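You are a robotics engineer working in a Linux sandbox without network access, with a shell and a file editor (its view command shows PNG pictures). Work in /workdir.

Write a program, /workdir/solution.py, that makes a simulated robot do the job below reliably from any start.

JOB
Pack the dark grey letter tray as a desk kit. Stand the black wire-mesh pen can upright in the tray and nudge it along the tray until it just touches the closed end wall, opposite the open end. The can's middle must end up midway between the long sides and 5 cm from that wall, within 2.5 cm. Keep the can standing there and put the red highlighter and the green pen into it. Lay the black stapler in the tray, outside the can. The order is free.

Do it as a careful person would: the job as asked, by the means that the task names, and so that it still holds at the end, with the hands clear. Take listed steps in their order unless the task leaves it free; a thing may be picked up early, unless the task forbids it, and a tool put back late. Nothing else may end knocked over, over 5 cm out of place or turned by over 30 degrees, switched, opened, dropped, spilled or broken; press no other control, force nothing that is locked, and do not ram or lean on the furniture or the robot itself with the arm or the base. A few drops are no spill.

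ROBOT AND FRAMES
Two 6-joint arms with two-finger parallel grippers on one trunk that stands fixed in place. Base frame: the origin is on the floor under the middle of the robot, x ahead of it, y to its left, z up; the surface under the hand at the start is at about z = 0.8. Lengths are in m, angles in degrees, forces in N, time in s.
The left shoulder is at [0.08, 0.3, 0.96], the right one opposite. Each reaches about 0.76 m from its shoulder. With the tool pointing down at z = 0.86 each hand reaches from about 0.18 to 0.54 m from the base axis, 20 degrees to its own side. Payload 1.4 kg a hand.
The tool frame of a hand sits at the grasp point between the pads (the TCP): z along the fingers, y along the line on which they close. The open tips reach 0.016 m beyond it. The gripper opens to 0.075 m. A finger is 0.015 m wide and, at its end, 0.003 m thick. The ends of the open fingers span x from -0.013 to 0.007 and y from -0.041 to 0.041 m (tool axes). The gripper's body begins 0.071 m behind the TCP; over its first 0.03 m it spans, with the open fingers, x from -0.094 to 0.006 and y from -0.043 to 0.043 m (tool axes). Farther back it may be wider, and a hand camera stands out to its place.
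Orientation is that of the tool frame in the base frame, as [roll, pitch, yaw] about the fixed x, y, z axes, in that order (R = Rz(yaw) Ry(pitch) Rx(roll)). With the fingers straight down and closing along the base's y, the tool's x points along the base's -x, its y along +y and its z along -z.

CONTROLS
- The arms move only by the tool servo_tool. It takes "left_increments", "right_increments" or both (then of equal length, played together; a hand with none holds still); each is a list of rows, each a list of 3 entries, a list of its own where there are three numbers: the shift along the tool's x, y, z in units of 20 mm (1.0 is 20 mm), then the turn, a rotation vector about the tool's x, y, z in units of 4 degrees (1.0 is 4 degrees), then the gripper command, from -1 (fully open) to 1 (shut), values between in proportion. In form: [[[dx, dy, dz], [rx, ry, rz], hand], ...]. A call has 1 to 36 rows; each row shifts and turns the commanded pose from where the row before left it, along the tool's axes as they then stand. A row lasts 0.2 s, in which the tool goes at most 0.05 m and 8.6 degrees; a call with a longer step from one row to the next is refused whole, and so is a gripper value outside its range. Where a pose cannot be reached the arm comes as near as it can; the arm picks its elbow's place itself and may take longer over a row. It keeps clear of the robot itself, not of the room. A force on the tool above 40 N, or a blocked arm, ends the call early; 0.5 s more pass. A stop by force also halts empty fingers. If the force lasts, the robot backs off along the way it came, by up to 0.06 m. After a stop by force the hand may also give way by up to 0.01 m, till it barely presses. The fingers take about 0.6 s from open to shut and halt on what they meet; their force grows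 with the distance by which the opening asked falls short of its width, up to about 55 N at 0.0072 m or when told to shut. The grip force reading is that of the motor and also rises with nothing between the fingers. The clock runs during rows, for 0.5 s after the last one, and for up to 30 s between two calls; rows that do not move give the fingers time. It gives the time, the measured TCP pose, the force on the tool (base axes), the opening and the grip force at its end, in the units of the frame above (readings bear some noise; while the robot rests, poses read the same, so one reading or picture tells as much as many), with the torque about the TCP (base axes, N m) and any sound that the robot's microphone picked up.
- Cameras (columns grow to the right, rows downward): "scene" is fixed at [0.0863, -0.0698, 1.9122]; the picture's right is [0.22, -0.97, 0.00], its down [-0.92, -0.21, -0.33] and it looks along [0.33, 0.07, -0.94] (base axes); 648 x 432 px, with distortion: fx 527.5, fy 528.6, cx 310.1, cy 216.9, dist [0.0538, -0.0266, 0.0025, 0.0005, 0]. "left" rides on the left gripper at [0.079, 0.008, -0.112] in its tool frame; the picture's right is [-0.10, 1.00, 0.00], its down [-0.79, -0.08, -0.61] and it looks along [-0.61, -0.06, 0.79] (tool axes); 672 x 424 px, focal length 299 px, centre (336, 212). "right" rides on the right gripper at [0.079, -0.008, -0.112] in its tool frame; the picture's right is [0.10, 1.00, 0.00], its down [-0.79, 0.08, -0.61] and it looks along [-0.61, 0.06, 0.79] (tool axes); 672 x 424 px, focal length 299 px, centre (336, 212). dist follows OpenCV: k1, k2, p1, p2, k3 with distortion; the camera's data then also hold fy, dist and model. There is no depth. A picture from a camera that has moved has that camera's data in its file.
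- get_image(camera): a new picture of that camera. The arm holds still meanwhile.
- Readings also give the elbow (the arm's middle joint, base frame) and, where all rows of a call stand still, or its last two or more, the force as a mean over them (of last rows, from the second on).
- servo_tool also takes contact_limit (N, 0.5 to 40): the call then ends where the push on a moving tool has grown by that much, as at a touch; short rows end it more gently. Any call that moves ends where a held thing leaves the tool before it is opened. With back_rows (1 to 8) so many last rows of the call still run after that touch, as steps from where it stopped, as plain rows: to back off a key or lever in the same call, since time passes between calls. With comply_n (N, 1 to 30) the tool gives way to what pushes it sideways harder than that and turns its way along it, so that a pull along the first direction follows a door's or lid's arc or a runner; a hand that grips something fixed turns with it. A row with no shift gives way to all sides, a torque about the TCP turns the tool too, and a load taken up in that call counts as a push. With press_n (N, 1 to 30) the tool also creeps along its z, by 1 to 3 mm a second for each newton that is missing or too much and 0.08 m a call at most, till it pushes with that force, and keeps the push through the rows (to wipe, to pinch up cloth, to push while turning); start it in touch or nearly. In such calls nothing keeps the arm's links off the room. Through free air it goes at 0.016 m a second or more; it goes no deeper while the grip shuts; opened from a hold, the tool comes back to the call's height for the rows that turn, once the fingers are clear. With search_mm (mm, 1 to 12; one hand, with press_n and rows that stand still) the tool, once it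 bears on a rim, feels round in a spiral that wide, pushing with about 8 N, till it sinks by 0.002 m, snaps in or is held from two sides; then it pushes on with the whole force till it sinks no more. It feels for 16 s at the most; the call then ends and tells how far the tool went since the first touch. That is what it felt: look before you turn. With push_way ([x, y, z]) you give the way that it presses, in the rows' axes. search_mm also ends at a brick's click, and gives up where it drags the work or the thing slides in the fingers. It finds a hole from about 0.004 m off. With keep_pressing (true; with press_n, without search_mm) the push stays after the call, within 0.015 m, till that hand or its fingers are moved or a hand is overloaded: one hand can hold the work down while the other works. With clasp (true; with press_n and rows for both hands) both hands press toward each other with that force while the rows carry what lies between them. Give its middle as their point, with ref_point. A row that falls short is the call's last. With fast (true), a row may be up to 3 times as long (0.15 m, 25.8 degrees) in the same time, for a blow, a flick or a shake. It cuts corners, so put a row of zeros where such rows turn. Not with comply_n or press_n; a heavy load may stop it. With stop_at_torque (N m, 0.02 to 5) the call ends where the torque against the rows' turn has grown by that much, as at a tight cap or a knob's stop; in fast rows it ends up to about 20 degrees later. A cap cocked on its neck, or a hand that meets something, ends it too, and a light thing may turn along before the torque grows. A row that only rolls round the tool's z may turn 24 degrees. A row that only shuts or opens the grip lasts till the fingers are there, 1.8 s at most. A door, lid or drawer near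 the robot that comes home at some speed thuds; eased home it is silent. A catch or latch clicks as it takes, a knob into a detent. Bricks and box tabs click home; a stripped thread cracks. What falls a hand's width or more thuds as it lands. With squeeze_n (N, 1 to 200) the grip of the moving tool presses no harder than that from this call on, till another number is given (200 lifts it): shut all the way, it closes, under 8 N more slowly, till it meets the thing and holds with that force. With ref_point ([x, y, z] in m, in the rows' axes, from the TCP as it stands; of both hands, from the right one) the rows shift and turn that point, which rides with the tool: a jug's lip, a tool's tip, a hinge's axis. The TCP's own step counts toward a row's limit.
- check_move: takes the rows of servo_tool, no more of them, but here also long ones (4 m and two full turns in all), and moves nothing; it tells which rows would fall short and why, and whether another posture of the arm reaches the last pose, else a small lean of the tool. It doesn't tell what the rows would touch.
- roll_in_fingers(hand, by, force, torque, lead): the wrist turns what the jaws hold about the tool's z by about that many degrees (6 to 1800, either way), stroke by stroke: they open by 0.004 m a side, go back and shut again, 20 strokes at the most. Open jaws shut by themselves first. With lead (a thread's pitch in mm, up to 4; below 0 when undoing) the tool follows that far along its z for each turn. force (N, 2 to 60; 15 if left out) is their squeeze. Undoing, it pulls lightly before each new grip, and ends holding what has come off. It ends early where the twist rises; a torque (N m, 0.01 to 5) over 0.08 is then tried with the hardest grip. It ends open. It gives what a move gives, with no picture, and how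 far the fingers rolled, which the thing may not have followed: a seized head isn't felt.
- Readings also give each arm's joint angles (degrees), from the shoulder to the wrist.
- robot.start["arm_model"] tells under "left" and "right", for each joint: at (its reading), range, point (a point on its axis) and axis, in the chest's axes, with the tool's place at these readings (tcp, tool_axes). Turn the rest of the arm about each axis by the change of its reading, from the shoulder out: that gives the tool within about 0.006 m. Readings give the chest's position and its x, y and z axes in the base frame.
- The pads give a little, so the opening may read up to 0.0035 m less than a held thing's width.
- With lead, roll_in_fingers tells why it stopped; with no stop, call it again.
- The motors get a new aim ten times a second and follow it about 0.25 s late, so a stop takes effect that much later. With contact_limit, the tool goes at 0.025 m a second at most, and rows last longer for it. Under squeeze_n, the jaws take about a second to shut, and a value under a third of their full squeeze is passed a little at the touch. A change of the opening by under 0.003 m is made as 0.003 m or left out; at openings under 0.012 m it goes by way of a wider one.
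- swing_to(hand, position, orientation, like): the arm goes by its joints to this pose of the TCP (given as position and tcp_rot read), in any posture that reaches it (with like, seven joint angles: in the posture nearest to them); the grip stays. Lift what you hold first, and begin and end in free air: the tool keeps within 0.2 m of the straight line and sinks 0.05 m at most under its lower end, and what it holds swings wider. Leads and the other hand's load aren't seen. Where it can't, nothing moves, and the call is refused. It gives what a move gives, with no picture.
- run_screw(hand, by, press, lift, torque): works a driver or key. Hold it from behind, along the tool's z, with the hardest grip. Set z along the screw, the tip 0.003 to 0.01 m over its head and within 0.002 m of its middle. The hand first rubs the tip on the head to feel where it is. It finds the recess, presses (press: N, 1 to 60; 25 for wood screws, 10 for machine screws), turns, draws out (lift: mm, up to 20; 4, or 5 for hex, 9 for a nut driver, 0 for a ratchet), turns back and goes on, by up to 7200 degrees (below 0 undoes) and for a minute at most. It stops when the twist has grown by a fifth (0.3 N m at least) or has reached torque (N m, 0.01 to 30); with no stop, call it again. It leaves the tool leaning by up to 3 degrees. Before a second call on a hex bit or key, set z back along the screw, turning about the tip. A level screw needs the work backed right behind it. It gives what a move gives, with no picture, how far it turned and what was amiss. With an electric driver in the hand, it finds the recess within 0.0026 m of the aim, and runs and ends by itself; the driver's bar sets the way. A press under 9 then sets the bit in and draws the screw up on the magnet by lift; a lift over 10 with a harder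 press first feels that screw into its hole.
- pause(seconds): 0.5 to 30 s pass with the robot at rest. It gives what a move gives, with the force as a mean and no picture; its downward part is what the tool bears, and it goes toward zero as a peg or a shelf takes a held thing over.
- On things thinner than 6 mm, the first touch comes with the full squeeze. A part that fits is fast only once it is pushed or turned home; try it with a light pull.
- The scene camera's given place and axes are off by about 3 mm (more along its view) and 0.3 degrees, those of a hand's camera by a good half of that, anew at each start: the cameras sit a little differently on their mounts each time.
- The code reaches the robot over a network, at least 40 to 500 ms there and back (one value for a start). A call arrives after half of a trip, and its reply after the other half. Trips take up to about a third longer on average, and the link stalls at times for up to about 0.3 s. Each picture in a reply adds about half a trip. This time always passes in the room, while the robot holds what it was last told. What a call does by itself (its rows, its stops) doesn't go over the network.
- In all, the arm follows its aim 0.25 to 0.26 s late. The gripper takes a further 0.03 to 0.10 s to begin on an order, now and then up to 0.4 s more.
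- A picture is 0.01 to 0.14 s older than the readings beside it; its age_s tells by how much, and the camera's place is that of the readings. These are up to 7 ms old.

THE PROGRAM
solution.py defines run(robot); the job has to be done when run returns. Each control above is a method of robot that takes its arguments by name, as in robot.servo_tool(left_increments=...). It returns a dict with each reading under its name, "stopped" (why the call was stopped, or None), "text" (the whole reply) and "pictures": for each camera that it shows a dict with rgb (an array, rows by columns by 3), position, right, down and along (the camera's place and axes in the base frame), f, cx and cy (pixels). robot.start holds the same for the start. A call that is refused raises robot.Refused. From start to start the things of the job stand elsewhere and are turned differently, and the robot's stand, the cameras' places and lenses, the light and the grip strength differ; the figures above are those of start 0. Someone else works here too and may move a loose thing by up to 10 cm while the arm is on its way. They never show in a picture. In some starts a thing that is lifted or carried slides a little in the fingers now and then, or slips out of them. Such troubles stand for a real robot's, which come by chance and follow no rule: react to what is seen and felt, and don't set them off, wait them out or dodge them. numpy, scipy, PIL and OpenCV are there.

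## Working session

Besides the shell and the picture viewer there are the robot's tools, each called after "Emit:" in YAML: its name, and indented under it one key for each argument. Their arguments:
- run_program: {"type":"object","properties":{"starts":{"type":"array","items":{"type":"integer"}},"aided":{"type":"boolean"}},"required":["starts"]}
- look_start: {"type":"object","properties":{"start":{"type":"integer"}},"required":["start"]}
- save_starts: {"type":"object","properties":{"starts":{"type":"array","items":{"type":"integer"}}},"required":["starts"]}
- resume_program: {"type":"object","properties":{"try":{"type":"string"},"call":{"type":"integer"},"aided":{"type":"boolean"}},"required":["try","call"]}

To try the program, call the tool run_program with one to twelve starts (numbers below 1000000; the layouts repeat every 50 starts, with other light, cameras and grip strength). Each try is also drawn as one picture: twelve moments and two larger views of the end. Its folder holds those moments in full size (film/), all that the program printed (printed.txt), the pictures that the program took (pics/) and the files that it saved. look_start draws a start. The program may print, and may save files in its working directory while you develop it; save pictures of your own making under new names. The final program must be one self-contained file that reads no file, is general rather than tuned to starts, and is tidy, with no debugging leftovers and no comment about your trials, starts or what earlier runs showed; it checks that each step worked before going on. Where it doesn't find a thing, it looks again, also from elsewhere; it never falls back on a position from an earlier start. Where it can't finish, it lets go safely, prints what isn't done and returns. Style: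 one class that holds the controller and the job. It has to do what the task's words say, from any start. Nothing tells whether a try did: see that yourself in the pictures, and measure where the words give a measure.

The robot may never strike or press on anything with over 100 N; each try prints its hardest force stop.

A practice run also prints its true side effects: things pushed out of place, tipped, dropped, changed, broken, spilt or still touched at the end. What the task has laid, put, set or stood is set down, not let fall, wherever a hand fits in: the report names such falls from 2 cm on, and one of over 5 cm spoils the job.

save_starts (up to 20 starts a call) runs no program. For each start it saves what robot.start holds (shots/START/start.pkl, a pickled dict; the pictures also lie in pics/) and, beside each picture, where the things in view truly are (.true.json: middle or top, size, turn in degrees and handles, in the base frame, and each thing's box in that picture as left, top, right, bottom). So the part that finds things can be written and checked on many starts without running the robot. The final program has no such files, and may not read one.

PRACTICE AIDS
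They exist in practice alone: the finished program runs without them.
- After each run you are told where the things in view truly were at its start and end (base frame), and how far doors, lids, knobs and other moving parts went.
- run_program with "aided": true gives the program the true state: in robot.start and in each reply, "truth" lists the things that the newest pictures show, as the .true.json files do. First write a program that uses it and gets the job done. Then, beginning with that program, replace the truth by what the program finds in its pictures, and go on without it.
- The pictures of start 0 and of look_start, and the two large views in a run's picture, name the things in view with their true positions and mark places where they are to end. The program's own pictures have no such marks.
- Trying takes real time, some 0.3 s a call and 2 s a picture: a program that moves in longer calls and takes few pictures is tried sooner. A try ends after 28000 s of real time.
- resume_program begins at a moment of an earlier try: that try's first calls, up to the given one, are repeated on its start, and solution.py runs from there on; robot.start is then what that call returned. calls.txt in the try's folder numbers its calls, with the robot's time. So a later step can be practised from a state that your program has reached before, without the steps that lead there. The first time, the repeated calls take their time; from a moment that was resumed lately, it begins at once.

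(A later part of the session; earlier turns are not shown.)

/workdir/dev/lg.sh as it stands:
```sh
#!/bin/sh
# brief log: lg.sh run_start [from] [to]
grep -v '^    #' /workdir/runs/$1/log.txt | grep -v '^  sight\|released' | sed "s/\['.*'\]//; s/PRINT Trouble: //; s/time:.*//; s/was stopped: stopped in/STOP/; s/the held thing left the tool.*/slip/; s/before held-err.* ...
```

Emit:
run_program:
  starts: [2,4,6,25,32,59,68,13,28,37]
  aided: true

```text
start 2: the program ran to its end; ended at 679 s after 290 calls; force stops 0; side effects: none; picture: runs/012_start2/film.png
truly, at the start (base frame, m): pen pot middle [0.679, -0.093, 0.849], turned 102.0 degrees; highlighter middle [0.475, -0.19, 0.808], turned 120.0 degrees; pen middle [0.425, 0.004, 0.805], turned 132.0 degrees; stapler middle [0.441, 0.319, 0.816], turned 131.0 degrees; stapler arm middle [0.44, 0.32, 0.841], turned to -0.0 degrees (shut 0.0, open 9.0); folded cleaning cloth middle [0.498, -0.378, 0.803], its own corners [[0.416, -0.301, 0.801], [0.416, -0.308, 0.803], [0.42, -0.308, 0.804], [0.427, -0.304, 0.805]], 27% lying open; sponge middle [0.67, -0.4, 0.816]; top letter tray middle [0.744, 0.197, 0.835], turned 63.0 degrees; keyboard middle [0.519, 0.66, 0.813], turned -88.0 degrees; tube rocker power switch middle [0.731, -0.555, 0.821], turned to -12.0 degrees (shut -12.0, open 12.0); tip cabinet top drawer middle [0.603, -0.578, 0.613], slid to 0.0 (shut 0.0, open 0.4); blood counter tube drawer middle [0.708, 0.61, 0.902], slid to 0.0 (shut 0.0, open 0.11)
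truly, at the end (base frame, m): pen pot middle [0.633, 0.253, 0.853], turned 139.0 degrees; letter tray top [0.744, 0.197, 0.804], turned 63.0 degrees; highlighter middle [0.652, 0.251, 0.869], turned 69.0 degrees; pen middle [0.634, 0.245, 0.867], turned 154.0 degrees; stapler middle [0.745, 0.158, 0.82], turned 174.0 degrees; folded cleaning cloth middle [0.498, -0.378, 0.803], its own corners [[0.416, -0.301, 0.801], [0.416, -0.308, 0.803], [0.42, -0.308, 0.804], [0.427, -0.304, 0.805]], 27% lying open; keyboard middle [0.519, 0.66, 0.813], turned -88.0 degrees
truly, parts that move: stapler arm turns from 0 (shut) to 9 (open) degrees: -0 at the start, -0 to -0 on the way, -0 at the end; tube rocker power switch turns from -12 (shut) to 12 (open) degrees: -12 at the start, -12 to -12 on the way, -12 at the end; tip cabinet top drawer slides from 0 (shut) to 400 (open) mm: 0 at the start, 0 to 0 on the way, 0 at the end; blood counter tube drawer slides from 0 (shut) to 110 (open) mm: 0 at the start, 0 to 0 on the way, 0 at the end; writing leaf runner board slides from 0 (shut) to 200 (open) mm: 0 at the start, 0 to 0 on the way, 0 at the end; blood counter clean key slides from 0 (shut) to 2 (open) mm: -0 at the start, -0 to -0 on the way, -0 at the end; blood counter control key slides from 0 (shut) to 2 (open) mm: -0 at the start, -0 to -0 on the way, -0 at the end; blood counter count key slides from 0 (shut) to 2 (open) mm: -0 at the start, -0 to -0 on the way, -0 at the end
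The desk kit is packed.

start 4: the program ran to its end; ended at 707 s after 301 calls; force stops 0; side effects: none; picture: runs/012_start4/film.png
truly, at the start (base frame, m): pen pot middle [0.66, -0.238, 0.849], turned 161.0 degrees; letter tray top [0.757, 0.094, 0.804], turned 52.0 degrees; highlighter middle [0.434, -0.188, 0.808], turned 166.0 degrees; pen middle [0.416, 0.11, 0.805], turned 75.0 degrees; stapler middle [0.438, 0.259, 0.816], turned -158.0 degrees; stapler arm middle [0.437, 0.258, 0.841], turned to -0.0 degrees (shut 0.0, open 9.0); folded cleaning cloth middle [0.498, -0.428, 0.803], its own corners [[0.416, -0.351, 0.801], [0.416, -0.358, 0.803], [0.42, -0.358, 0.804], [0.427, -0.354, 0.805]], 27% lying open; sponge middle [0.67, -0.45, 0.816]; keyboard middle [0.514, 0.61, 0.813], turned -88.0 degrees; blood counter control key middle [0.688, 0.485, 1.025], slid to -0.0 (shut 0.0, open 0.002); blood counter tube drawer middle [0.708, 0.56, 0.902], slid to 0.0 (shut 0.0, open 0.11); top letter tray middle [0.757, 0.094, 0.835], turned 52.0 degrees
truly, at the end (base frame, m): pen pot middle [0.659, 0.171, 0.853], turned -149.0 degrees; letter tray top [0.757, 0.094, 0.804], turned 52.0 degrees; highlighter middle [0.673, 0.169, 0.869], turned -16.0 degrees; pen middle [0.636, 0.169, 0.876], turned 8.0 degrees; stapler middle [0.737, 0.063, 0.82], turned 166.0 degrees; folded cleaning cloth middle [0.498, -0.428, 0.803], its own corners [[0.416, -0.351, 0.801], [0.416, -0.358, 0.803], [0.42, -0.358, 0.804], [0.427, -0.354, 0.805]], 27% lying open; keyboard middle [0.514, 0.61, 0.813], turned -88.0 degrees
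truly, parts that move: stapler arm turns from 0 (shut) to 9 (open) degrees: -0 at the start, -0 to -0 on the way, -0 at the end; blood counter control key slides from 0 (shut) to 2 (open) mm: -0 at the start, -0 to -0 on the way, -0 at the end; blood counter tube drawer slides from 0 (shut) to 110 (open) mm: 0 at the start, 0 to 0 on the way, 0 at the end; blood counter clean key slides from 0 (shut) to 2 (open) mm: -0 at the start, -0 to -0 on the way, -0 at the end; blood counter lyse feed arm turns from 0 (shut) to 90 (open) degrees: -0 at the start, -0 to -0 on the way, -0 at the end; blood counter diluent feed arm turns from 0 (shut) to 90 (open) degrees: -0 at the start, -0 to -0 on the way, -0 at the end; tube rocker cradle turns from -22 (shut) to 22 (open) degrees: 0 at the start, 0 to 0 on the way, 0 at the end; tube rocker power switch turns from -12 (shut) to 12 (open) degrees: -12 at the start, -12 to -12 on the way, -12 at the end
The desk kit is packed.

start 6: the program ran to its end; ended at 610 s after 256 calls; force stops 0; side effects: none; picture: runs/012_start6/film.png
truly, at the start (base frame, m): pen pot middle [0.789, -0.258, 0.849], turned 173.0 degrees; letter tray top [0.759, 0.06, 0.804], turned 52.0 degrees; highlighter middle [0.494, -0.221, 0.808], turned -180.0 degrees; pen middle [0.498, -0.069, 0.805], turned -68.0 degrees; stapler middle [0.443, 0.065, 0.816], turned -1.0 degrees; folded cleaning cloth middle [0.498, -0.428, 0.803], its own corners [[0.416, -0.351, 0.801], [0.416, -0.358, 0.803], [0.42, -0.358, 0.804], [0.427, -0.354, 0.805]], 27% lying open; stapler arm middle [0.444, 0.065, 0.841], turned to -0.0 degrees (shut 0.0, open 9.0); keyboard middle [0.555, 0.51, 0.813], turned -88.0 degrees; sponge middle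 [0.67, -0.45, 0.816]; blood counter tube drawer middle [0.708, 0.56, 0.902], slid to 0.0 (shut 0.0, open 0.11); top letter tray middle [0.759, 0.06, 0.835], turned 52.0 degrees
truly, at the end (base frame, m): pen pot middle [0.657, 0.135, 0.853], turned -154.0 degrees; letter tray top [0.757, 0.061, 0.804], turned 52.0 degrees; highlighter middle [0.659, 0.117, 0.868], turned 58.0 degrees; pen middle [0.655, 0.132, 0.867], turned 43.0 degrees; stapler middle [0.695, 0.068, 0.82], turned 44.0 degrees; folded cleaning cloth middle [0.498, -0.428, 0.803], its own corners [[0.416, -0.351, 0.801], [0.416, -0.358, 0.803], [0.42, -0.358, 0.804], [0.427, -0.354, 0.805]], 27% lying open; keyboard middle [0.555, 0.51, 0.813], turned -88.0 degrees
truly, parts that move: stapler arm turns from 0 (shut) to 9 (open) degrees: -0 at the start, -0 to -0 on the way, -0 at the end; blood counter tube drawer slides from 0 (shut) to 110 (open) mm: 0 at the start, 0 to 0 on the way, 0 at the end; blood counter clean key slides from 0 (shut) to 2 (open) mm: -0 at the start, -0 to -0 on the way, -0 at the end; blood counter control key slides from 0 (shut) to 2 (open) mm: -0 at the start, -0 to -0 on the way, -0 at the end; blood counter lyse feed arm turns from 0 (shut) to 90 (open) degrees: -0 at the start, -0 to -0 on the way, -0 at the end; blood counter diluent feed arm turns from 0 (shut) to 90 (open) degrees: -0 at the start, -0 to -0 on the way, -0 at the end; tube rocker cradle turns from -22 (shut) to 22 (open) degrees: 0 at the start, 0 to 0 on the way, 0 at the end; tube rocker power switch turns from -12 (shut) to 12 (open) degrees: -12 at the start, -12 to -12 on the way, -12 at the end
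The desk kit is packed.

start 25: the program ran to its end; ended at 557 s after 235 calls; force stops 0; side effects: none; picture: runs/012_start25/film.png
truly, at the start (base frame, m): pen pot middle [0.643, 0.021, 0.849], turned 82.0 degrees; letter tray top [0.664, 0.301, 0.804], turned 6.0 degrees; highlighter middle [0.486, 0.044, 0.808], turned -78.0 degrees; pen middle [0.412, 0.224, 0.805], turned -99.0 degrees; stapler middle [0.47, 0.414, 0.816], turned 90.0 degrees; stapler arm middle [0.47, 0.415, 0.841], turned to -0.0 degrees (shut 0.0, open 9.0); folded cleaning cloth middle [0.498, -0.378, 0.803], its own corners [[0.416, -0.301, 0.801], [0.416, -0.308, 0.803], [0.42, -0.308, 0.804], [0.427, -0.304, 0.805]], 27% lying open; top letter tray middle [0.664, 0.301, 0.835], turned 6.0 degrees; sponge middle [0.67, -0.4, 0.816]; tube rocker power switch middle [0.731, -0.555, 0.821], turned to -12.0 degrees (shut -12.0, open 12.0); tip cabinet top drawer middle [0.603, -0.578, 0.613], slid to 0.0 (shut 0.0, open 0.4); blood counter tube drawer middle [0.708, 0.61, 0.902], slid to 0.0 (shut 0.0, open 0.11)
truly, at the end (base frame, m): pen pot middle [0.658, 0.427, 0.853], turned 122.0 degrees; letter tray top [0.665, 0.303, 0.804], turned 5.0 degrees; highlighter middle [0.659, 0.435, 0.869], turned 33.0 degrees; pen middle [0.635, 0.409, 0.879], turned -133.0 degrees; stapler middle [0.648, 0.318, 0.82], turned 11.0 degrees; folded cleaning cloth middle [0.498, -0.378, 0.803], its own corners [[0.416, -0.301, 0.801], [0.416, -0.308, 0.803], [0.42, -0.308, 0.804], [0.427, -0.304, 0.805]], 27% lying open
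truly, parts that move: stapler arm turns from 0 (shut) to 9 (open) degrees: -0 at the start, -0 to -0 on the way, -0 at the end; tube rocker power switch turns from -12 (shut) to 12 (open) degrees: -12 at the start, -12 to -12 on the way, -12 at the end; tip cabinet top drawer slides from 0 (shut) to 400 (open) mm: 0 at the start, 0 to 0 on the way, 0 at the end; blood counter tube drawer slides from 0 (shut) to 110 (open) mm: 0 at the start, 0 to 0 on the way, 0 at the end; blood counter clean key slides from 0 (shut) to 2 (open) mm: -0 at the start, -0 to -0 on the way, -0 at the end; blood counter control key slides from 0 (shut) to 2 (open) mm: -0 at the start, -0 to -0 on the way, -0 at the end; blood counter count key slides from 0 (shut) to 2 (open) mm: -0 at the start, -0 to -0 on the way, -0 at the end; blood counter lyse feed arm turns from 0 (shut) to 90 (open) degrees: -0 at the start, -0 to -0 on the way, -0 at the end
The desk kit is packed.

start 32: the program ran to its end; ended at 559 s after 247 calls; force stops 0; side effects: none; picture: runs/012_start32/film.png
truly, at the start (base frame, m): pen pot middle [0.642, -0.11, 0.849], turned 152.0 degrees; letter tray top [0.745, 0.171, 0.804], turned 101.0 degrees; highlighter middle [0.386, -0.055, 0.808], turned -39.0 degrees; pen middle [0.501, 0.113, 0.805], turned -99.0 degrees; stapler middle [0.407, 0.259, 0.816], turned -52.0 degrees; stapler arm middle [0.408, 0.258, 0.841], turned to -0.0 degrees (shut 0.0, open 9.0); folded cleaning cloth middle [0.448, -0.328, 0.803], its own corners [[0.366, -0.251, 0.801], [0.366, -0.258, 0.803], [0.37, -0.258, 0.804], [0.377, -0.254, 0.805]], 27% lying open; sponge middle [0.62, -0.35, 0.816]; top letter tray middle [0.745, 0.171, 0.835],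 turned 101.0 degrees; tube rocker middle [0.77, -0.4, 0.852], turned -90.0 degrees; tube rocker cradle middle [0.78, -0.4, 0.894], turned to 0.0 degrees (shut -22.0, open 22.0); blood counter tube drawer middle [0.658, 0.66, 0.902], slid to 0.0 (shut 0.0, open 0.11); keyboard middle [0.557, 0.71, 0.813], turned -88.0 degrees
truly, at the end (base frame, m): pen pot middle [0.612, 0.146, 0.853], turned 174.0 degrees; letter tray top [0.734, 0.17, 0.804], turned 101.0 degrees; highlighter middle [0.622, 0.163, 0.869], turned 50.0 degrees; pen middle [0.592, 0.135, 0.876], turned 179.0 degrees; stapler middle [0.775, 0.203, 0.82], turned -4.0 degrees; folded cleaning cloth middle [0.448, -0.328, 0.803], its own corners [[0.366, -0.251, 0.801], [0.366, -0.258, 0.803], [0.37, -0.258, 0.804], [0.377, -0.254, 0.805]], 27% lying open
truly, parts that move: stapler arm turns from 0 (shut) to 9 (open) degrees: -0 at the start, -0 to -0 on the way, -0 at the end; tube rocker cradle turns from -22 (shut) to 22 (open) degrees: 0 at the start, 0 to 0 on the way, 0 at the end; blood counter tube drawer slides from 0 (shut) to 110 (open) mm: 0 at the start, 0 to 0 on the way, 0 at the end; blood counter clean key slides from 0 (shut) to 2 (open) mm: -0 at the start, -0 to -0 on the way, -0 at the end; blood counter control key slides from 0 (shut) to 2 (open) mm: -0 at the start, -0 to -0 on the way, -0 at the end; blood counter lyse feed arm turns from 0 (shut) to 90 (open) degrees: -0 at the start, -0 to -0 on the way, -0 at the end; blood counter count key slides from 0 (shut) to 2 (open) mm: -0 at the start, -0 to -0 on the way, -0 at the end; tube rocker power switch turns from -12 (shut) to 12 (open) degrees: -12 at the start, -12 to -12 on the way, -12 at the end
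The desk kit is packed.

start 59: the program ran to its end; ended at 524 s after 188 calls; force stops 0; side effects: none; picture: runs/012_start59/film.png
truly, at the start (base frame, m): pen pot middle [0.656, -0.186, 0.849], turned 136.0 degrees; letter tray top [0.809, 0.121, 0.804], turned 164.0 degrees; highlighter middle [0.557, -0.058, 0.808], turned -53.0 degrees; pen middle [0.543, 0.156, 0.805], turned -152.0 degrees; stapler middle [0.384, 0.358, 0.816], turned -131.0 degrees; stapler arm middle [0.383, 0.357, 0.841], turned to -0.0 degrees (shut 0.0, open 9.0); folded cleaning cloth middle [0.448, -0.378, 0.803], its own corners [[0.366, -0.301, 0.801], [0.366, -0.308, 0.803], [0.37, -0.308, 0.804], [0.377, -0.304, 0.805]], 27% lying open; sponge middle [0.62, -0.4, 0.816]; blood counter clean key middle [0.638, 0.535, 1.06], slid to -0.0 (shut 0.0, open 0.002); tube rocker power switch middle [0.681, -0.555, 0.821], turned to -12.0 degrees (shut -12.0, open 12.0); keyboard middle [0.54, 0.66, 0.813], turned -88.0 degrees; blood counter tube drawer middle [0.658, 0.61, 0.902], slid to 0.0 (shut 0.0, open 0.11); tube rocker middle [0.77, -0.45, 0.852], turned -90.0 degrees; tube rocker cradle middle [0.78, -0.45, 0.894], turned to 0.0 degrees (shut -22.0, open 22.0)
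truly, at the end (base frame, m): pen pot middle [0.78, 0.003, 0.853], turned 157.0 degrees; letter tray top [0.81, 0.12, 0.804], turned 164.0 degrees; highlighter middle [0.557, -0.058, 0.808], turned -53.0 degrees; pen middle [0.543, 0.156, 0.805], turned -152.0 degrees; stapler middle [0.779, 0.089, 0.82], turned 164.0 degrees; folded cleaning cloth middle [0.448, -0.378, 0.803], its own corners [[0.366, -0.301, 0.801], [0.366, -0.308, 0.803], [0.37, -0.308, 0.804], [0.377, -0.304, 0.805]], 27% lying open; blood counter clean key middle [0.638, 0.535, 1.06], slid to -0.0 (shut 0.0, open 0.002); keyboard middle [0.54, 0.66, 0.813], turned -88.0 degrees
truly, parts that move: stapler arm turns from 0 (shut) to 9 (open) degrees: -0 at the start, -0 to -0 on the way, -0 at the end; blood counter clean key slides from 0 (shut) to 2 (open) mm: -0 at the start, -0 to -0 on the way, -0 at the end; tube rocker power switch turns from -12 (shut) to 12 (open) degrees: -12 at the start, -12 to -12 on the way, -12 at the end; blood counter tube drawer slides from 0 (shut) to 110 (open) mm: 0 at the start, 0 to 0 on the way, 0 at the end; tube rocker cradle turns from -22 (shut) to 22 (open) degrees: 0 at the start, 0 to 0 on the way, 0 at the end; blood counter control key slides from 0 (shut) to 2 (open) mm: -0 at the start, -0 to -0 on the way, -0 at the end; blood counter count key slides from 0 (shut) to 2 (open) mm: -0 at the start, -0 to -0 on the way, -0 at the end; blood counter lyse feed arm turns from 0 (shut) to 90 (open) degrees: -0 at the start, -0 to -0 on the way, -0 at the end
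Not done: can, nudge, highlighter, pen

start 68: the program ran to its end; ended at 696 s after 277 calls; force stops 0; side effects: none; picture: runs/012_start68/film.png
truly, at the start (base frame, m): pen pot middle [0.727, -0.173, 0.849], turned 56.0 degrees; letter tray top [0.64, 0.105, 0.804], turned -85.0 degrees; highlighter middle [0.481, -0.239, 0.808], turned -66.0 degrees; pen middle [0.422, -0.013, 0.805], turned -77.0 degrees; stapler middle [0.396, 0.21, 0.816], turned 90.0 degrees; stapler arm middle [0.396, 0.211, 0.841], turned to -0.0 degrees (shut 0.0, open 9.0); folded cleaning cloth middle [0.498, -0.428, 0.803], its own corners [[0.416, -0.351, 0.801], [0.416, -0.358, 0.803], [0.42, -0.358, 0.804], [0.427, -0.354, 0.805]], 27% lying open; sponge middle [0.67, -0.45, 0.816]; top letter tray middle [0.64, 0.105, 0.835], turned -85.0 degrees; keyboard middle [0.481, 0.61, 0.813], turned -88.0 degrees; blood counter clean key middle [0.688, 0.485, 1.06], slid to -0.0 (shut 0.0, open 0.002); blood counter tube drawer middle [0.708, 0.56, 0.902], slid to 0.0 (shut 0.0, open 0.11); blood counter count key middle [0.688, 0.55, 1.06], slid to -0.0 (shut 0.0, open 0.002)
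truly, at the end (base frame, m): pen pot middle [0.767, 0.126, 0.853], turned 105.0 degrees; letter tray top [0.643, 0.105, 0.804], turned -85.0 degrees; highlighter middle [0.792, 0.121, 0.869], turned -10.0 degrees; pen middle [0.784, 0.133, 0.873], turned 2.0 degrees; stapler middle [0.567, 0.11, 0.82], turned 118.0 degrees; folded cleaning cloth middle [0.498, -0.428, 0.803], its own corners [[0.416, -0.351, 0.801], [0.416, -0.358, 0.803], [0.42, -0.358, 0.804], [0.427, -0.354, 0.805]], 27% lying open; keyboard middle [0.481, 0.61, 0.813], turned -88.0 degrees
truly, parts that move: stapler arm turns from 0 (shut) to 9 (open) degrees: -0 at the start, -0 to -0 on the way, -0 at the end; blood counter clean key slides from 0 (shut) to 2 (open) mm: -0 at the start, -0 to -0 on the way, -0 at the end; blood counter tube drawer slides from 0 (shut) to 110 (open) mm: 0 at the start, 0 to 0 on the way, 0 at the end; blood counter count key slides from 0 (shut) to 2 (open) mm: -0 at the start, -0 to -0 on the way, -0 at the end; blood counter control key slides from 0 (shut) to 2 (open) mm: -0 at the start, -0 to -0 on the way, -0 at the end; blood counter lyse feed arm turns from 0 (shut) to 90 (open) degrees: -0 at the start, -0 to -0 on the way, -0 at the end; tube rocker cradle turns from -22 (shut) to 22 (open) degrees: 0 at the start, 0 to 0 on the way, 0 at the end; tube rocker power switch turns from -12 (shut) to 12 (open) degrees: -12 at the start, -12 to -12 on the way, -12 at the end
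The desk kit is packed.

start 13: the program ran to its end; ended at 613 s after 226 calls; force stops 0; side effects: none; picture: runs/012_start13/film.png
truly, at the start (base frame, m): pen pot middle [0.569, -0.103, 0.849], turned -164.0 degrees; letter tray top [0.711, 0.128, 0.804], turned 82.0 degrees; highlighter middle [0.33, -0.178, 0.808], turned -25.0 degrees; pen middle [0.356, 0.039, 0.805], turned -152.0 degrees; stapler middle [0.349, 0.198, 0.816], turned 168.0 degrees; stapler arm middle [0.348, 0.198, 0.841], turned to -0.0 degrees (shut 0.0, open 9.0); folded cleaning cloth middle [0.398, -0.428, 0.803], its own corners [[0.316, -0.351, 0.801], [0.316, -0.358, 0.803], [0.32, -0.358, 0.804], [0.327, -0.354, 0.805]], 27% lying open; sponge middle [0.57, -0.45, 0.816]; blood counter control key middle [0.588, 0.485, 1.025], slid to -0.0 (shut 0.0, open 0.002); blood counter clean key middle [0.588, 0.485, 1.06], slid to -0.0 (shut 0.0, open 0.002); blood counter tube drawer middle [0.608, 0.56, 0.902], slid to 0.0 (shut 0.0, open 0.11); keyboard middle [0.455, 0.641, 0.813], turned -88.0 degrees; top letter tray middle [0.711, 0.128, 0.835], turned 82.0 degrees; blood counter count key middle [0.588, 0.55, 1.06], slid to -0.0 (shut 0.0, open 0.002); tube rocker middle [0.72, -0.5, 0.852], turned -90.0 degrees; tube rocker cradle middle [0.73, -0.5, 0.894], turned to 0.0 degrees (shut -22.0, open 22.0)
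truly, at the end (base frame, m): pen pot middle [0.587, 0.142, 0.853], turned -143.0 degrees; letter tray top [0.71, 0.128, 0.804], turned 82.0 degrees; highlighter middle [0.591, 0.148, 0.869], turned -4.0 degrees; pen middle [0.565, 0.136, 0.876], turned 2.0 degrees; stapler middle [0.74, 0.159, 0.82], turned 159.0 degrees; folded cleaning cloth middle [0.398, -0.428, 0.803], its own corners [[0.316, -0.351, 0.801], [0.316, -0.358, 0.803], [0.32, -0.358, 0.804], [0.327, -0.354, 0.805]], 27% lying open; keyboard middle [0.455, 0.641, 0.813], turned -88.0 degrees; blood counter count key middle [0.588, 0.55, 1.06], slid to -0.0 (shut 0.0, open 0.002); blood counter control key middle [0.588, 0.485, 1.025], slid to -0.0 (shut 0.0, open 0.002); blood counter clean key middle [0.588, 0.485, 1.06], slid to -0.0 (shut 0.0, open 0.002); blood counter tube drawer middle [0.608, 0.56, 0.902], slid to 0.0 (shut 0.0, open 0.11); sponge middle [0.57, -0.45, 0.816]
truly, parts that move: stapler arm turns from 0 (shut) to 9 (open) degrees: -0 at the start, -0 to -0 on the way, -0 at the end; blood counter control key slides from 0 (shut) to 2 (open) mm: -0 at the start, -0 to -0 on the way, -0 at the end; blood counter clean key slides from 0 (shut) to 2 (open) mm: -0 at the start, -0 to -0 on the way, -0 at the end; blood counter tube drawer slides from 0 (shut) to 110 (open) mm: 0 at the start, 0 to 0 on the way, 0 at the end; blood counter count key slides from 0 (shut) to 2 (open) mm: -0 at the start, -0 to -0 on the way, -0 at the end; tube rocker cradle turns from -22 (shut) to 22 (open) degrees: 0 at the start, 0 to 0 on the way, 0 at the end; tube rocker power switch turns from -12 (shut) to 12 (open) degrees: -12 at the start, -12 to -12 on the way, -12 at the end; blood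 counter lyse feed arm turns from 0 (shut) to 90 (open) degrees: -0 at the start, -0 to -0 on the way, -0 at the end
The desk kit is packed.

start 28: the program ran to its end; ended at 478 s after 206 calls; force stops 0; side effects: none; picture: runs/012_start28/film.png
truly, at the start (base frame, m): pen pot middle [0.552, -0.238, 0.849], turned 83.0 degrees; letter tray top [0.518, -0.02, 0.804], turned 82.0 degrees; highlighter middle [0.361, -0.281, 0.808], turned -114.0 degrees; pen middle [0.302, -0.059, 0.805], turned -87.0 degrees; stapler middle [0.255, 0.16, 0.816], turned 90.0 degrees; folded cleaning cloth middle [0.348, -0.478, 0.803], its own corners [[0.266, -0.401, 0.801], [0.266, -0.408, 0.803], [0.27, -0.408, 0.804], [0.277, -0.404, 0.805]], 27% lying open; stapler arm middle [0.255, 0.161, 0.841], turned to -0.0 degrees (shut 0.0, open 9.0); blood counter control key middle [0.538, 0.435, 1.025], slid to -0.0 (shut 0.0, open 0.002); sponge middle [0.52, -0.5, 0.816]; blood counter clean key middle [0.538, 0.435, 1.06], slid to -0.0 (shut 0.0, open 0.002); blood counter tube drawer middle [0.558, 0.51, 0.902], slid to 0.0 (shut 0.0, open 0.11); keyboard middle [0.34, 0.56, 0.813], turned -88.0 degrees; blood counter count key middle [0.538, 0.5, 1.06], slid to -0.0 (shut 0.0, open 0.002); top letter tray middle [0.518, -0.02, 0.835], turned 82.0 degrees; counter's lyse bottle middle [0.735, 0.335, 0.884], turned -90.0 degrees; blood counter lyse feed arm middle [0.751, 0.335, 0.958], turned to -0.0 degrees (shut 0.0, open 90.0)
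truly, at the end (base frame, m): pen pot middle [0.39, 0.003, 0.853], turned 123.0 degrees; letter tray top [0.512, -0.019, 0.804], turned 82.0 degrees; highlighter middle [0.393, 0.011, 0.869], turned 36.0 degrees; pen middle [0.408, 0.004, 0.874], turned -157.0 degrees; stapler middle [0.514, -0.026, 0.82], turned 44.0 degrees; keyboard middle [0.34, 0.56, 0.813], turned -88.0 degrees; folded cleaning cloth middle [0.348, -0.478, 0.803], its own corners [[0.266, -0.401, 0.801], [0.266, -0.408, 0.803], [0.27, -0.408, 0.804], [0.277, -0.404, 0.805]], 27% lying open; blood counter count key middle [0.538, 0.5, 1.06], slid to -0.0 (shut 0.0, open 0.002); blood counter control key middle [0.538, 0.435, 1.025], slid to -0.0 (shut 0.0, open 0.002); blood counter clean key middle [0.538, 0.435, 1.06], slid to -0.0 (shut 0.0, open 0.002); blood counter tube drawer middle [0.558, 0.51, 0.902], slid to 0.0 (shut 0.0, open 0.11); sponge middle [0.52, -0.5, 0.816]
truly, parts that move: stapler arm turns from 0 (shut) to 9 (open) degrees: -0 at the start, -0 to -0 on the way, -0 at the end; blood counter control key slides from 0 (shut) to 2 (open) mm: -0 at the start, -0 to -0 on the way, -0 at the end; blood counter clean key slides from 0 (shut) to 2 (open) mm: -0 at the start, -0 to -0 on the way, -0 at the end; blood counter tube drawer slides from 0 (shut) to 110 (open) mm: 0 at the start, 0 to 0 on the way, 0 at the end; blood counter count key slides from 0 (shut) to 2 (open) mm: -0 at the start, -0 to -0 on the way, -0 at the end; blood counter lyse feed arm turns from 0 (shut) to 90 (open) degrees: -0 at the start, -0 to -0 on the way, -0 at the end; tube rocker cradle turns from -22 (shut) to 22 (open) degrees: 0 at the start, 0 to 0 on the way, 0 at the end; blood counter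 diluent feed arm turns from 0 (shut) to 90 (open) degrees: -0 at the start, -0 to -0 on the way, -0 at the end
The desk kit is packed.

start 37: the program ran to its end; ended at 402 s after 199 calls; force stops 0; side effects: none; picture: runs/012_start37/film.png
truly, at the start (base frame, m): pen pot middle [0.528, 0.094, 0.849], turned -20.0 degrees; letter tray top [0.58, 0.357, 0.804], turned 180.0 degrees; highlighter middle [0.396, -0.03, 0.808], turned -81.0 degrees; pen middle [0.395, 0.206, 0.805], turned -94.0 degrees; stapler middle [0.364, 0.397, 0.816], turned -9.0 degrees; folded cleaning cloth middle [0.398, -0.328, 0.803], its own corners [[0.316, -0.251, 0.801], [0.316, -0.258, 0.803], [0.32, -0.258, 0.804], [0.327, -0.254, 0.805]], 27% lying open; stapler arm middle [0.365, 0.397, 0.841], turned to -0.0 degrees (shut 0.0, open 9.0); sponge middle [0.57, -0.35, 0.816]; top letter tray middle [0.58, 0.357, 0.835], turned 180.0 degrees; tube rocker middle [0.72, -0.4, 0.852], turned -90.0 degrees; blood counter control key middle [0.588, 0.585, 1.025], slid to -0.0 (shut 0.0, open 0.002); blood counter clean key middle [0.588, 0.585, 1.06], slid to -0.0 (shut 0.0, open 0.002); blood counter tube drawer middle [0.608, 0.66, 0.902], slid to 0.0 (shut 0.0, open 0.11); counter's lyse bottle middle [0.785, 0.485, 0.884], turned -90.0 degrees
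truly, at the end (base frame, m): pen pot middle [0.575, 0.227, 0.853], turned 18.0 degrees; letter tray top [0.579, 0.352, 0.804], turned 180.0 degrees; highlighter middle [0.584, 0.235, 0.869], turned 48.0 degrees; pen middle [0.595, 0.221, 0.874], turned 7.0 degrees; stapler middle [0.58, 0.352, 0.82], turned -2.0 degrees; folded cleaning cloth middle [0.398, -0.328, 0.803], its own corners [[0.316, -0.251, 0.801], [0.316, -0.258, 0.803], [0.32, -0.258, 0.804], [0.327, -0.254, 0.805]], 27% lying open; blood counter control key middle [0.588, 0.585, 1.025], slid to -0.0 (shut 0.0, open 0.002); blood counter clean key middle [0.588, 0.585, 1.06], slid to -0.0 (shut 0.0, open 0.002); stapler arm middle [0.581, 0.352, 0.845], turned to -0.0 degrees (shut 0.0, open 9.0); blood counter tube drawer middle [0.608, 0.66, 0.902], slid to 0.0 (shut 0.0, open 0.11); sponge middle [0.57, -0.35, 0.816]
truly, parts that move: stapler arm turns from 0 (shut) to 9 (open) degrees: -0 at the start, -0 to -0 on the way, -0 at the end; blood counter control key slides from 0 (shut) to 2 (open) mm: -0 at the start, -0 to -0 on the way, -0 at the end; blood counter clean key slides from 0 (shut) to 2 (open) mm: -0 at the start, -0 to -0 on the way, -0 at the end; blood counter tube drawer slides from 0 (shut) to 110 (open) mm: 0 at the start, 0 to 0 on the way, 0 at the end; blood counter lyse feed arm turns from 0 (shut) to 90 (open) degrees: -0 at the start, -0 to -0 on the way, -0 at the end; blood counter count key slides from 0 (shut) to 2 (open) mm: -0 at the start, -0 to -0 on the way, -0 at the end; blood counter diluent feed arm turns from 0 (shut) to 90 (open) degrees: -0 at the start, -0 to -0 on the way, -0 at the end
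The desk kit is packed.
```

```bash
cd /workdir && cat > dev/ev.sh <<'E'
#!/bin/sh
# events only
for d in /workdir/runs/$1_start*; do echo "== $(basename $d)"; grep -h "^PRINT Tr\|STOP\|MOVED.*letter\|^NUDGE\|pushed_to\|FALLEN\|Traceback\|Error" $d/log.txt | sed 's/PRINT Trouble: //; s/was stopped: stopped in/STOP/; s/the held thing left the tool.*/slip/; s/time:.*//; s/MOVED\(.*\)letter tray.*by/tray\1/; s/yaw.*//' | cut -c1-100 | tr -s ' ' | tr '\n' ';'; echo; grep "^SURVEY" $d/log.txt | tail -1 | sed 's/.*can in tray/   end/'; done
E
chmod +x dev/ev.sh; dev/ev.sh 012; dev/lg.sh 012_start59 | tail -14
```

```text
== 012_start13
NUDGE from [48 -0 4]; pushed_to -2.7; STOP #134 withdraw<pick ;the right arm STOP row 6 (right hand): slip;
   end [119 2 4] true [124 3 4]
== 012_start2
the left hand does not see the can where it was;NUDGE from [82 -0 4]; pushed_to -3.0;NUDGE from [122 1 4]; pushed_to -2.3;
   end [124 -2 4] true [124 0 4]
== 012_start25
NUDGE from [63 -16 0];the left hand does not see the can where it was;NUDGE from [23 26 4]; tray #82 [0 2 0] ; pushed_to -0.5;
   end [124 -6 4] true [124 -4 4]
== 012_start28
the right hand does not see the can where it was;NUDGE from [54 -3 0]; pushed_to -4.8; tray #82 [-5 1 0] ;
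   end [125 -3 4] true [124 -5 4]
== 012_start32
NUDGE from [47 1 4]; pushed_to 20.2;NUDGE from [106 11 4]; tray #106 [-4 0 0] ; pushed_to -5.9; tray #107 [-7 -1 0] ; STOP #202 withdraw<pick ;the left arm STOP row 7 (left hand): slip;
   end [125 2 4] true [124 0 4]
== 012_start37
NUDGE from [58 7 4]; pushed_to -3.4; tray #79 [-1 -3 0] ;
   end [124 0 4] true [125 -4 4]
== 012_start4
NUDGE from [59 31 4]; pushed_to -1.5;NUDGE from [121 -6 4]; pushed_to -1.0;the pen is no longer where it was;
   end [124 -2 4] true [125 -0 4]
== 012_start59
NUDGE from [81 -57 0]; pushed_to 2.6;NUDGE from [121 8 4];found no way to nudge the can from where it stands;found no way to move the can;found no way to move the can;found no way to move the can;found no way to move the can;found no way to move the can;found no way to move the can;
   end [121 7 4] true [121 3 4]
== 012_start6
NUDGE from [59 34 -0]; pushed_to 5.9;NUDGE from [101 -8 4]; tray #97 [-2 1 0] ; pushed_to -2.3;
   end [125 1 4] true [124 3 4]
== 012_start68
NUDGE from [65 -1 0];the left hand does not see the can where it was;NUDGE from [7 63 4]; tray #116 [2 0 0] ; pushed_to 5.1;
   end [127 11 4] true [125 10 4]
SURVEY #136 tra 0.75/1.0[4 -5]+0 | can^ 0.77/0.9[7 -5] | sta 0.86/1.0[4 -5]+0 | hig 0.64/1.0[4 -7]-1 | pen 0.69/1.0[5 -6]-1 [] can in tray [121 8 4] true [121 5 4]
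found no way to move the can
SURVEY #141 tra 0.75/1.0[4 -5]+0 | can^ 0.76/1.0[9 -5] | sta 0.86/1.0[4 -5]-0 | hig 0.64/1.0[4 -7]-1 | pen 0.69/1.0[5 -6]-1 [] can in tray [120 8 4] true [121 5 4]
found no way to move the can
SURVEY #148 tra 0.75/1.0[4 -5]+0 | can^ 0.74/1.0[7 -6] | sta 0.87/1.0[4 -5]-0 | hig 0.64/1.0[4 -7]-1 | pen 0.69/1.0[5 -6]-1 [] can in tray [121 8 4] true [121 5 4]
found no way to move the can
SURVEY #153 tra 0.75/1.0[4 -5]+0 | can^ 0.78/0.8[8 -6] | sta 0.86/1.0[4 -5]-0 | hig 0.64/1.0[4 -7]-1 | pen 0.69/1.0[5 -6]-1 [] can in tray [121 9 4] true [121 5 4]
PLAN stapler left 6.6 stand None
  load #168 stapler 0.44/0.6 change [-0 -0 0] [-0.  0. -0.]   [1 -1 -1] tilt 2/2
  load #174 stapler 0.47/0.6 change [-0 -0 0] [-0.  0. -0.]   [0 -3 2] tilt 12/12
  release stapler [776 90 833] yaw 164.0 tilt 9 foot 0.805
  MOVED #181 stapler [776 90 833] by [3 -1 -13] yaw 164.0 164.0 tilt 0
SURVEY #188 tra 0.75/1.0[2 -5]-0 | can^ 0.80/0.9[6 -9] | sta^ 0.79/0.8[1 -3]-0 | hig 0.64/1.0[4 -7]-1 | pen 0.69/1.0[5 -6]-1  can in tray [121 7 4] true [121 3 4]
PRINT Not done: can, nudge, highlighter, pen
```

```bash
cd /workdir && for r in 012_start32 012_start6 012_start59; do echo == $r; awk '/^NUDGE/{f=1} f{print} /^SURVEY/{if(f){exit}}' runs/$r/log.txt | grep -v "jaws\|travel\|park\|check\|withdraw\|approach" | sed "s/| sta.*\]  *can in/ can in/" | cut -c1-170 | tail -14; done; grep -h "  push " runs/012_*/log.txt
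```

```text
== 012_start32
  sight #76 l descend<nudge<nudge [ -6  62  41  15  -9 -34] off [-0.1  1.7 -2.6  2.8  2.2 -1.7] jump [-1 -4 3] tra 0.77/0.3[-1 4]+1 *can 0.85/0.4[-3 3]
    #77 t165 l descend<nudge<nudge n5 at [743 188 910] e[-1 1 -7] a0.7 F[2 -0 1] w0.0479  
  sight #78 l descend<nudge<nudge [ -6  63  44  13  -9 -33] off [-0.   1.6 -2.8  3.2  2.1 -1.8] jump [-0 0 1] tra 0.72/0.1[-1 3]+1 *can 0.69/0.5[-3 3]
    #79 t167 l descend<nudge<nudge n3 at [744 186 904] e[-1 -2 -0] a0.6 F[-5 0 1] w0.0479  
    #80 t168 l descend<nudge<nudge n3 at [747 187 895] e[1 0 -1] a0.4 F[2 -1 2] w0.0479  
  MOVED #81 pen pot [699 162 853] by [-4 0 0] yaw 171.0 170.0 tilt 0
    #81 t170 l nudge<nudge n7 at [728 183 901] e[2 0 6] a0.9 F[8 -1 -2] w0.0479  
  MOVED #82 pen pot [695 162 853] by [-43 -9 0] yaw 170.0 166.0 tilt 0
    #82 t174 l nudge<nudge n15 at [679 173 905] e[5 1 9] a1.7 F[7 -0 1] w0.0481  
  MOVED #83 pen pot [652 153 853] by [-11 -10 0] yaw 166.0 172.0 tilt 0
    #83 t177 l nudge<nudge n14 at [646 169 886] e[-3 2 -9] a1.5 F[9 -0 -2] w0.0479  
  pushed_to 20.2
  push left 2.3 w 0.048 [ -6.  60.  53.   8.  -6. -35.] [732 183 895]
SURVEY #91 tra 0.77/1.0[1 3]+1 | can^ 0.58/0.8[4 0]  can in tray [106 11 4] true [108 9 4]
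== 012_start6
    #66 t170 l descend<nudge<nudge n3 at [712 16 937] e[0 -0 3] a0.2 F[1 -1 1] w0.0304  
  sight #67 l descend<nudge<nudge [-27  66  36  14   6  34] off [-0.1  0.1  0.5 -0.7  0.1  3.8] jump [1 1 -3] tra 0.76/0.2[-0 4]-0 *can 0.70/0.4[1 -4]
    #68 t172 l descend<nudge<nudge n4 at [711 14 919] e[-0 -0 1] a0.5 F[-1 0 1] w0.0304  
  sight #69 l descend<nudge<nudge [-27  69  33  16   6  34] off [-0.1  0.4 -0.1 -0.3 -0.3  3.7] jump [-0 -1 -1] tra 0.70/0.2[-0 5]-0 *can 0.74/0.5[-1 -3]
    #70 t174 l descend<nudge<nudge n3 at [707 16 898] e[-2 1 -8] a0.9 F[-8 4 -3] w0.0304  
    #71 t175 l descend<nudge<nudge n2 at [709 15 897] e[-0 -0 -1] a0.2 F[-12 8 0] w0.0304  
    #72 t177 l nudge<nudge n6 at [703 33 902] e[2 0 4] a0.4 F[8 -4 -1] w0.0304  
  MOVED #73 pen pot [687 73 853] by [-6 33 0] yaw -140.0 -151.0 tilt 0
    #73 t180 l nudge<nudge n14 at [680 76 900] e[1 -3 2] a0.4 F[6 -3 -1] w0.0304  
  MOVED #74 pen pot [681 106 853] by [0 22 0] yaw -151.0 -159.0 tilt 0
    #74 t184 l nudge<nudge n13 at [667 102 897] e[-2 -0 -1] a0.4 F[6 -5 -0] w0.0304  
  pushed_to 5.9
  push left 2.3 w 0.030 [-26.  65.  46.   8.   5.  39.] [707 30 898]
SURVEY #82 tra 0.72/1.0[0 -1]+0 | can^ 0.49/1.0[3 -2]  can in tray [101 -8 4] true [103 -6 4]
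== 012_start59
  sight #99 l descend<nudge<nudge [-16  47  75 -10 -11  10] off [-1.7 -0.2  1.4 -2.   2.6  1.1] jump [-0 -3 -2] tra 0.34/0.4[2 -3]-0 *can 0.74/0.7[2 -8]
    #100 t230 l descend<nudge<nudge n3 at [682 87 920] e[-0 0 1] a0.3 F[2 -0 1] w0.0499  
  sight #101 l descend<nudge<nudge [-16  48  76 -12 -11   9] off [-1.7 -0.4  1.4 -1.3  2.7  1.3] jump [-2 1 -1] tra 0.14/0.4[2 -3]-0 *can 0.58/0.7[2 -9]
    #102 t232 l descend<nudge<nudge n3 at [682 87 907] e[-0 1 -1] a0.3 F[-2 1 2] w0.0499  
    #103 t234 l descend<nudge<nudge n3 at [682 85 899] e[-1 -1 -1] a0.6 F[-2 1 2] w0.0499  
  MOVED #104 pen pot [731 62 853] by [8 -1 0] yaw 147.0 148.0 tilt 0
    #104 t236 l nudge<nudge n6 at [695 72 902] e[2 1 2] a0.5 F[-11 4 -0] w0.0499  
  MOVED #105 pen pot [739 61 853] by [28 -38 0] yaw 148.0 156.0 tilt 0
    #105 t239 l nudge<nudge n13 at [722 33 900] e[1 1 0] a0.3 F[-10 5 0] w0.0499  
  MOVED #106 pen pot [767 23 853] by [13 -20 0] yaw 156.0 157.0 tilt 0
    #106 t241 l nudge<nudge n11 at [735 13 900] e[-0 0 0] a0.3 F[-9 4 1] w0.0499  
  pushed_to 2.6
  push left 2.6 w 0.050 [-18.  52.  74. -15.  -8.  10.] [690 75 900]
SURVEY #115 tra 0.75/1.0[4 -5]+0 | can^ 0.69/0.9[5 -5]  can in tray [121 8 4] true [121 5 4]
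  push left 1.7 w 0.055 [-10.  58.  49.  23.  -9. -25.] [692 144 900]
  push left 1.2 w 0.058 [-14.  58.  53.  22.  11.  43.] [698 205 888]
  push left 0.9 w 0.054 [-14.  52.  61.  26.  14.  45.] [659 221 892]
  push left 0.7 w 0.060 [ -6.  47.  64.  41.  28. -90.] [636 279 891]
  push right 0.4 w 0.060 [24. 41. 76. 36. 14. 49.] [496 -22 882]
  push left 2.3 w 0.048 [ -6.  60.  53.   8.  -6. -35.] [732 183 895]
  push left 1.5 w 0.056 [ -9.  57.  51.  24. -15. -13.] [679 143 900]
  push left 0.5 w 0.060 [  7.  44.  69.  49.   5. -83.] [582 339 876]
  push left 1.6 w 0.034 [-25.  62.  51.   6.   9.  40.] [708 64 897]
  push left 1.5 w 0.060 [ -9.  55.  54.  22.   0. -29.] [690 179 899]
  push left 2.6 w 0.050 [-18.  52.  74. -15.  -8.  10.] [690 75 900]
  push left 2.3 w 0.030 [-26.  65.  46.   8.   5.  39.] [707 30 898]
  push left 2.6 w 0.058 [-19.  62.  48.  13.   3.  20.] [713 102 897]
  push left 1.6 w 0.048 [-14.  30. 101.  -8.   6. -20.] [597 170 902]
```

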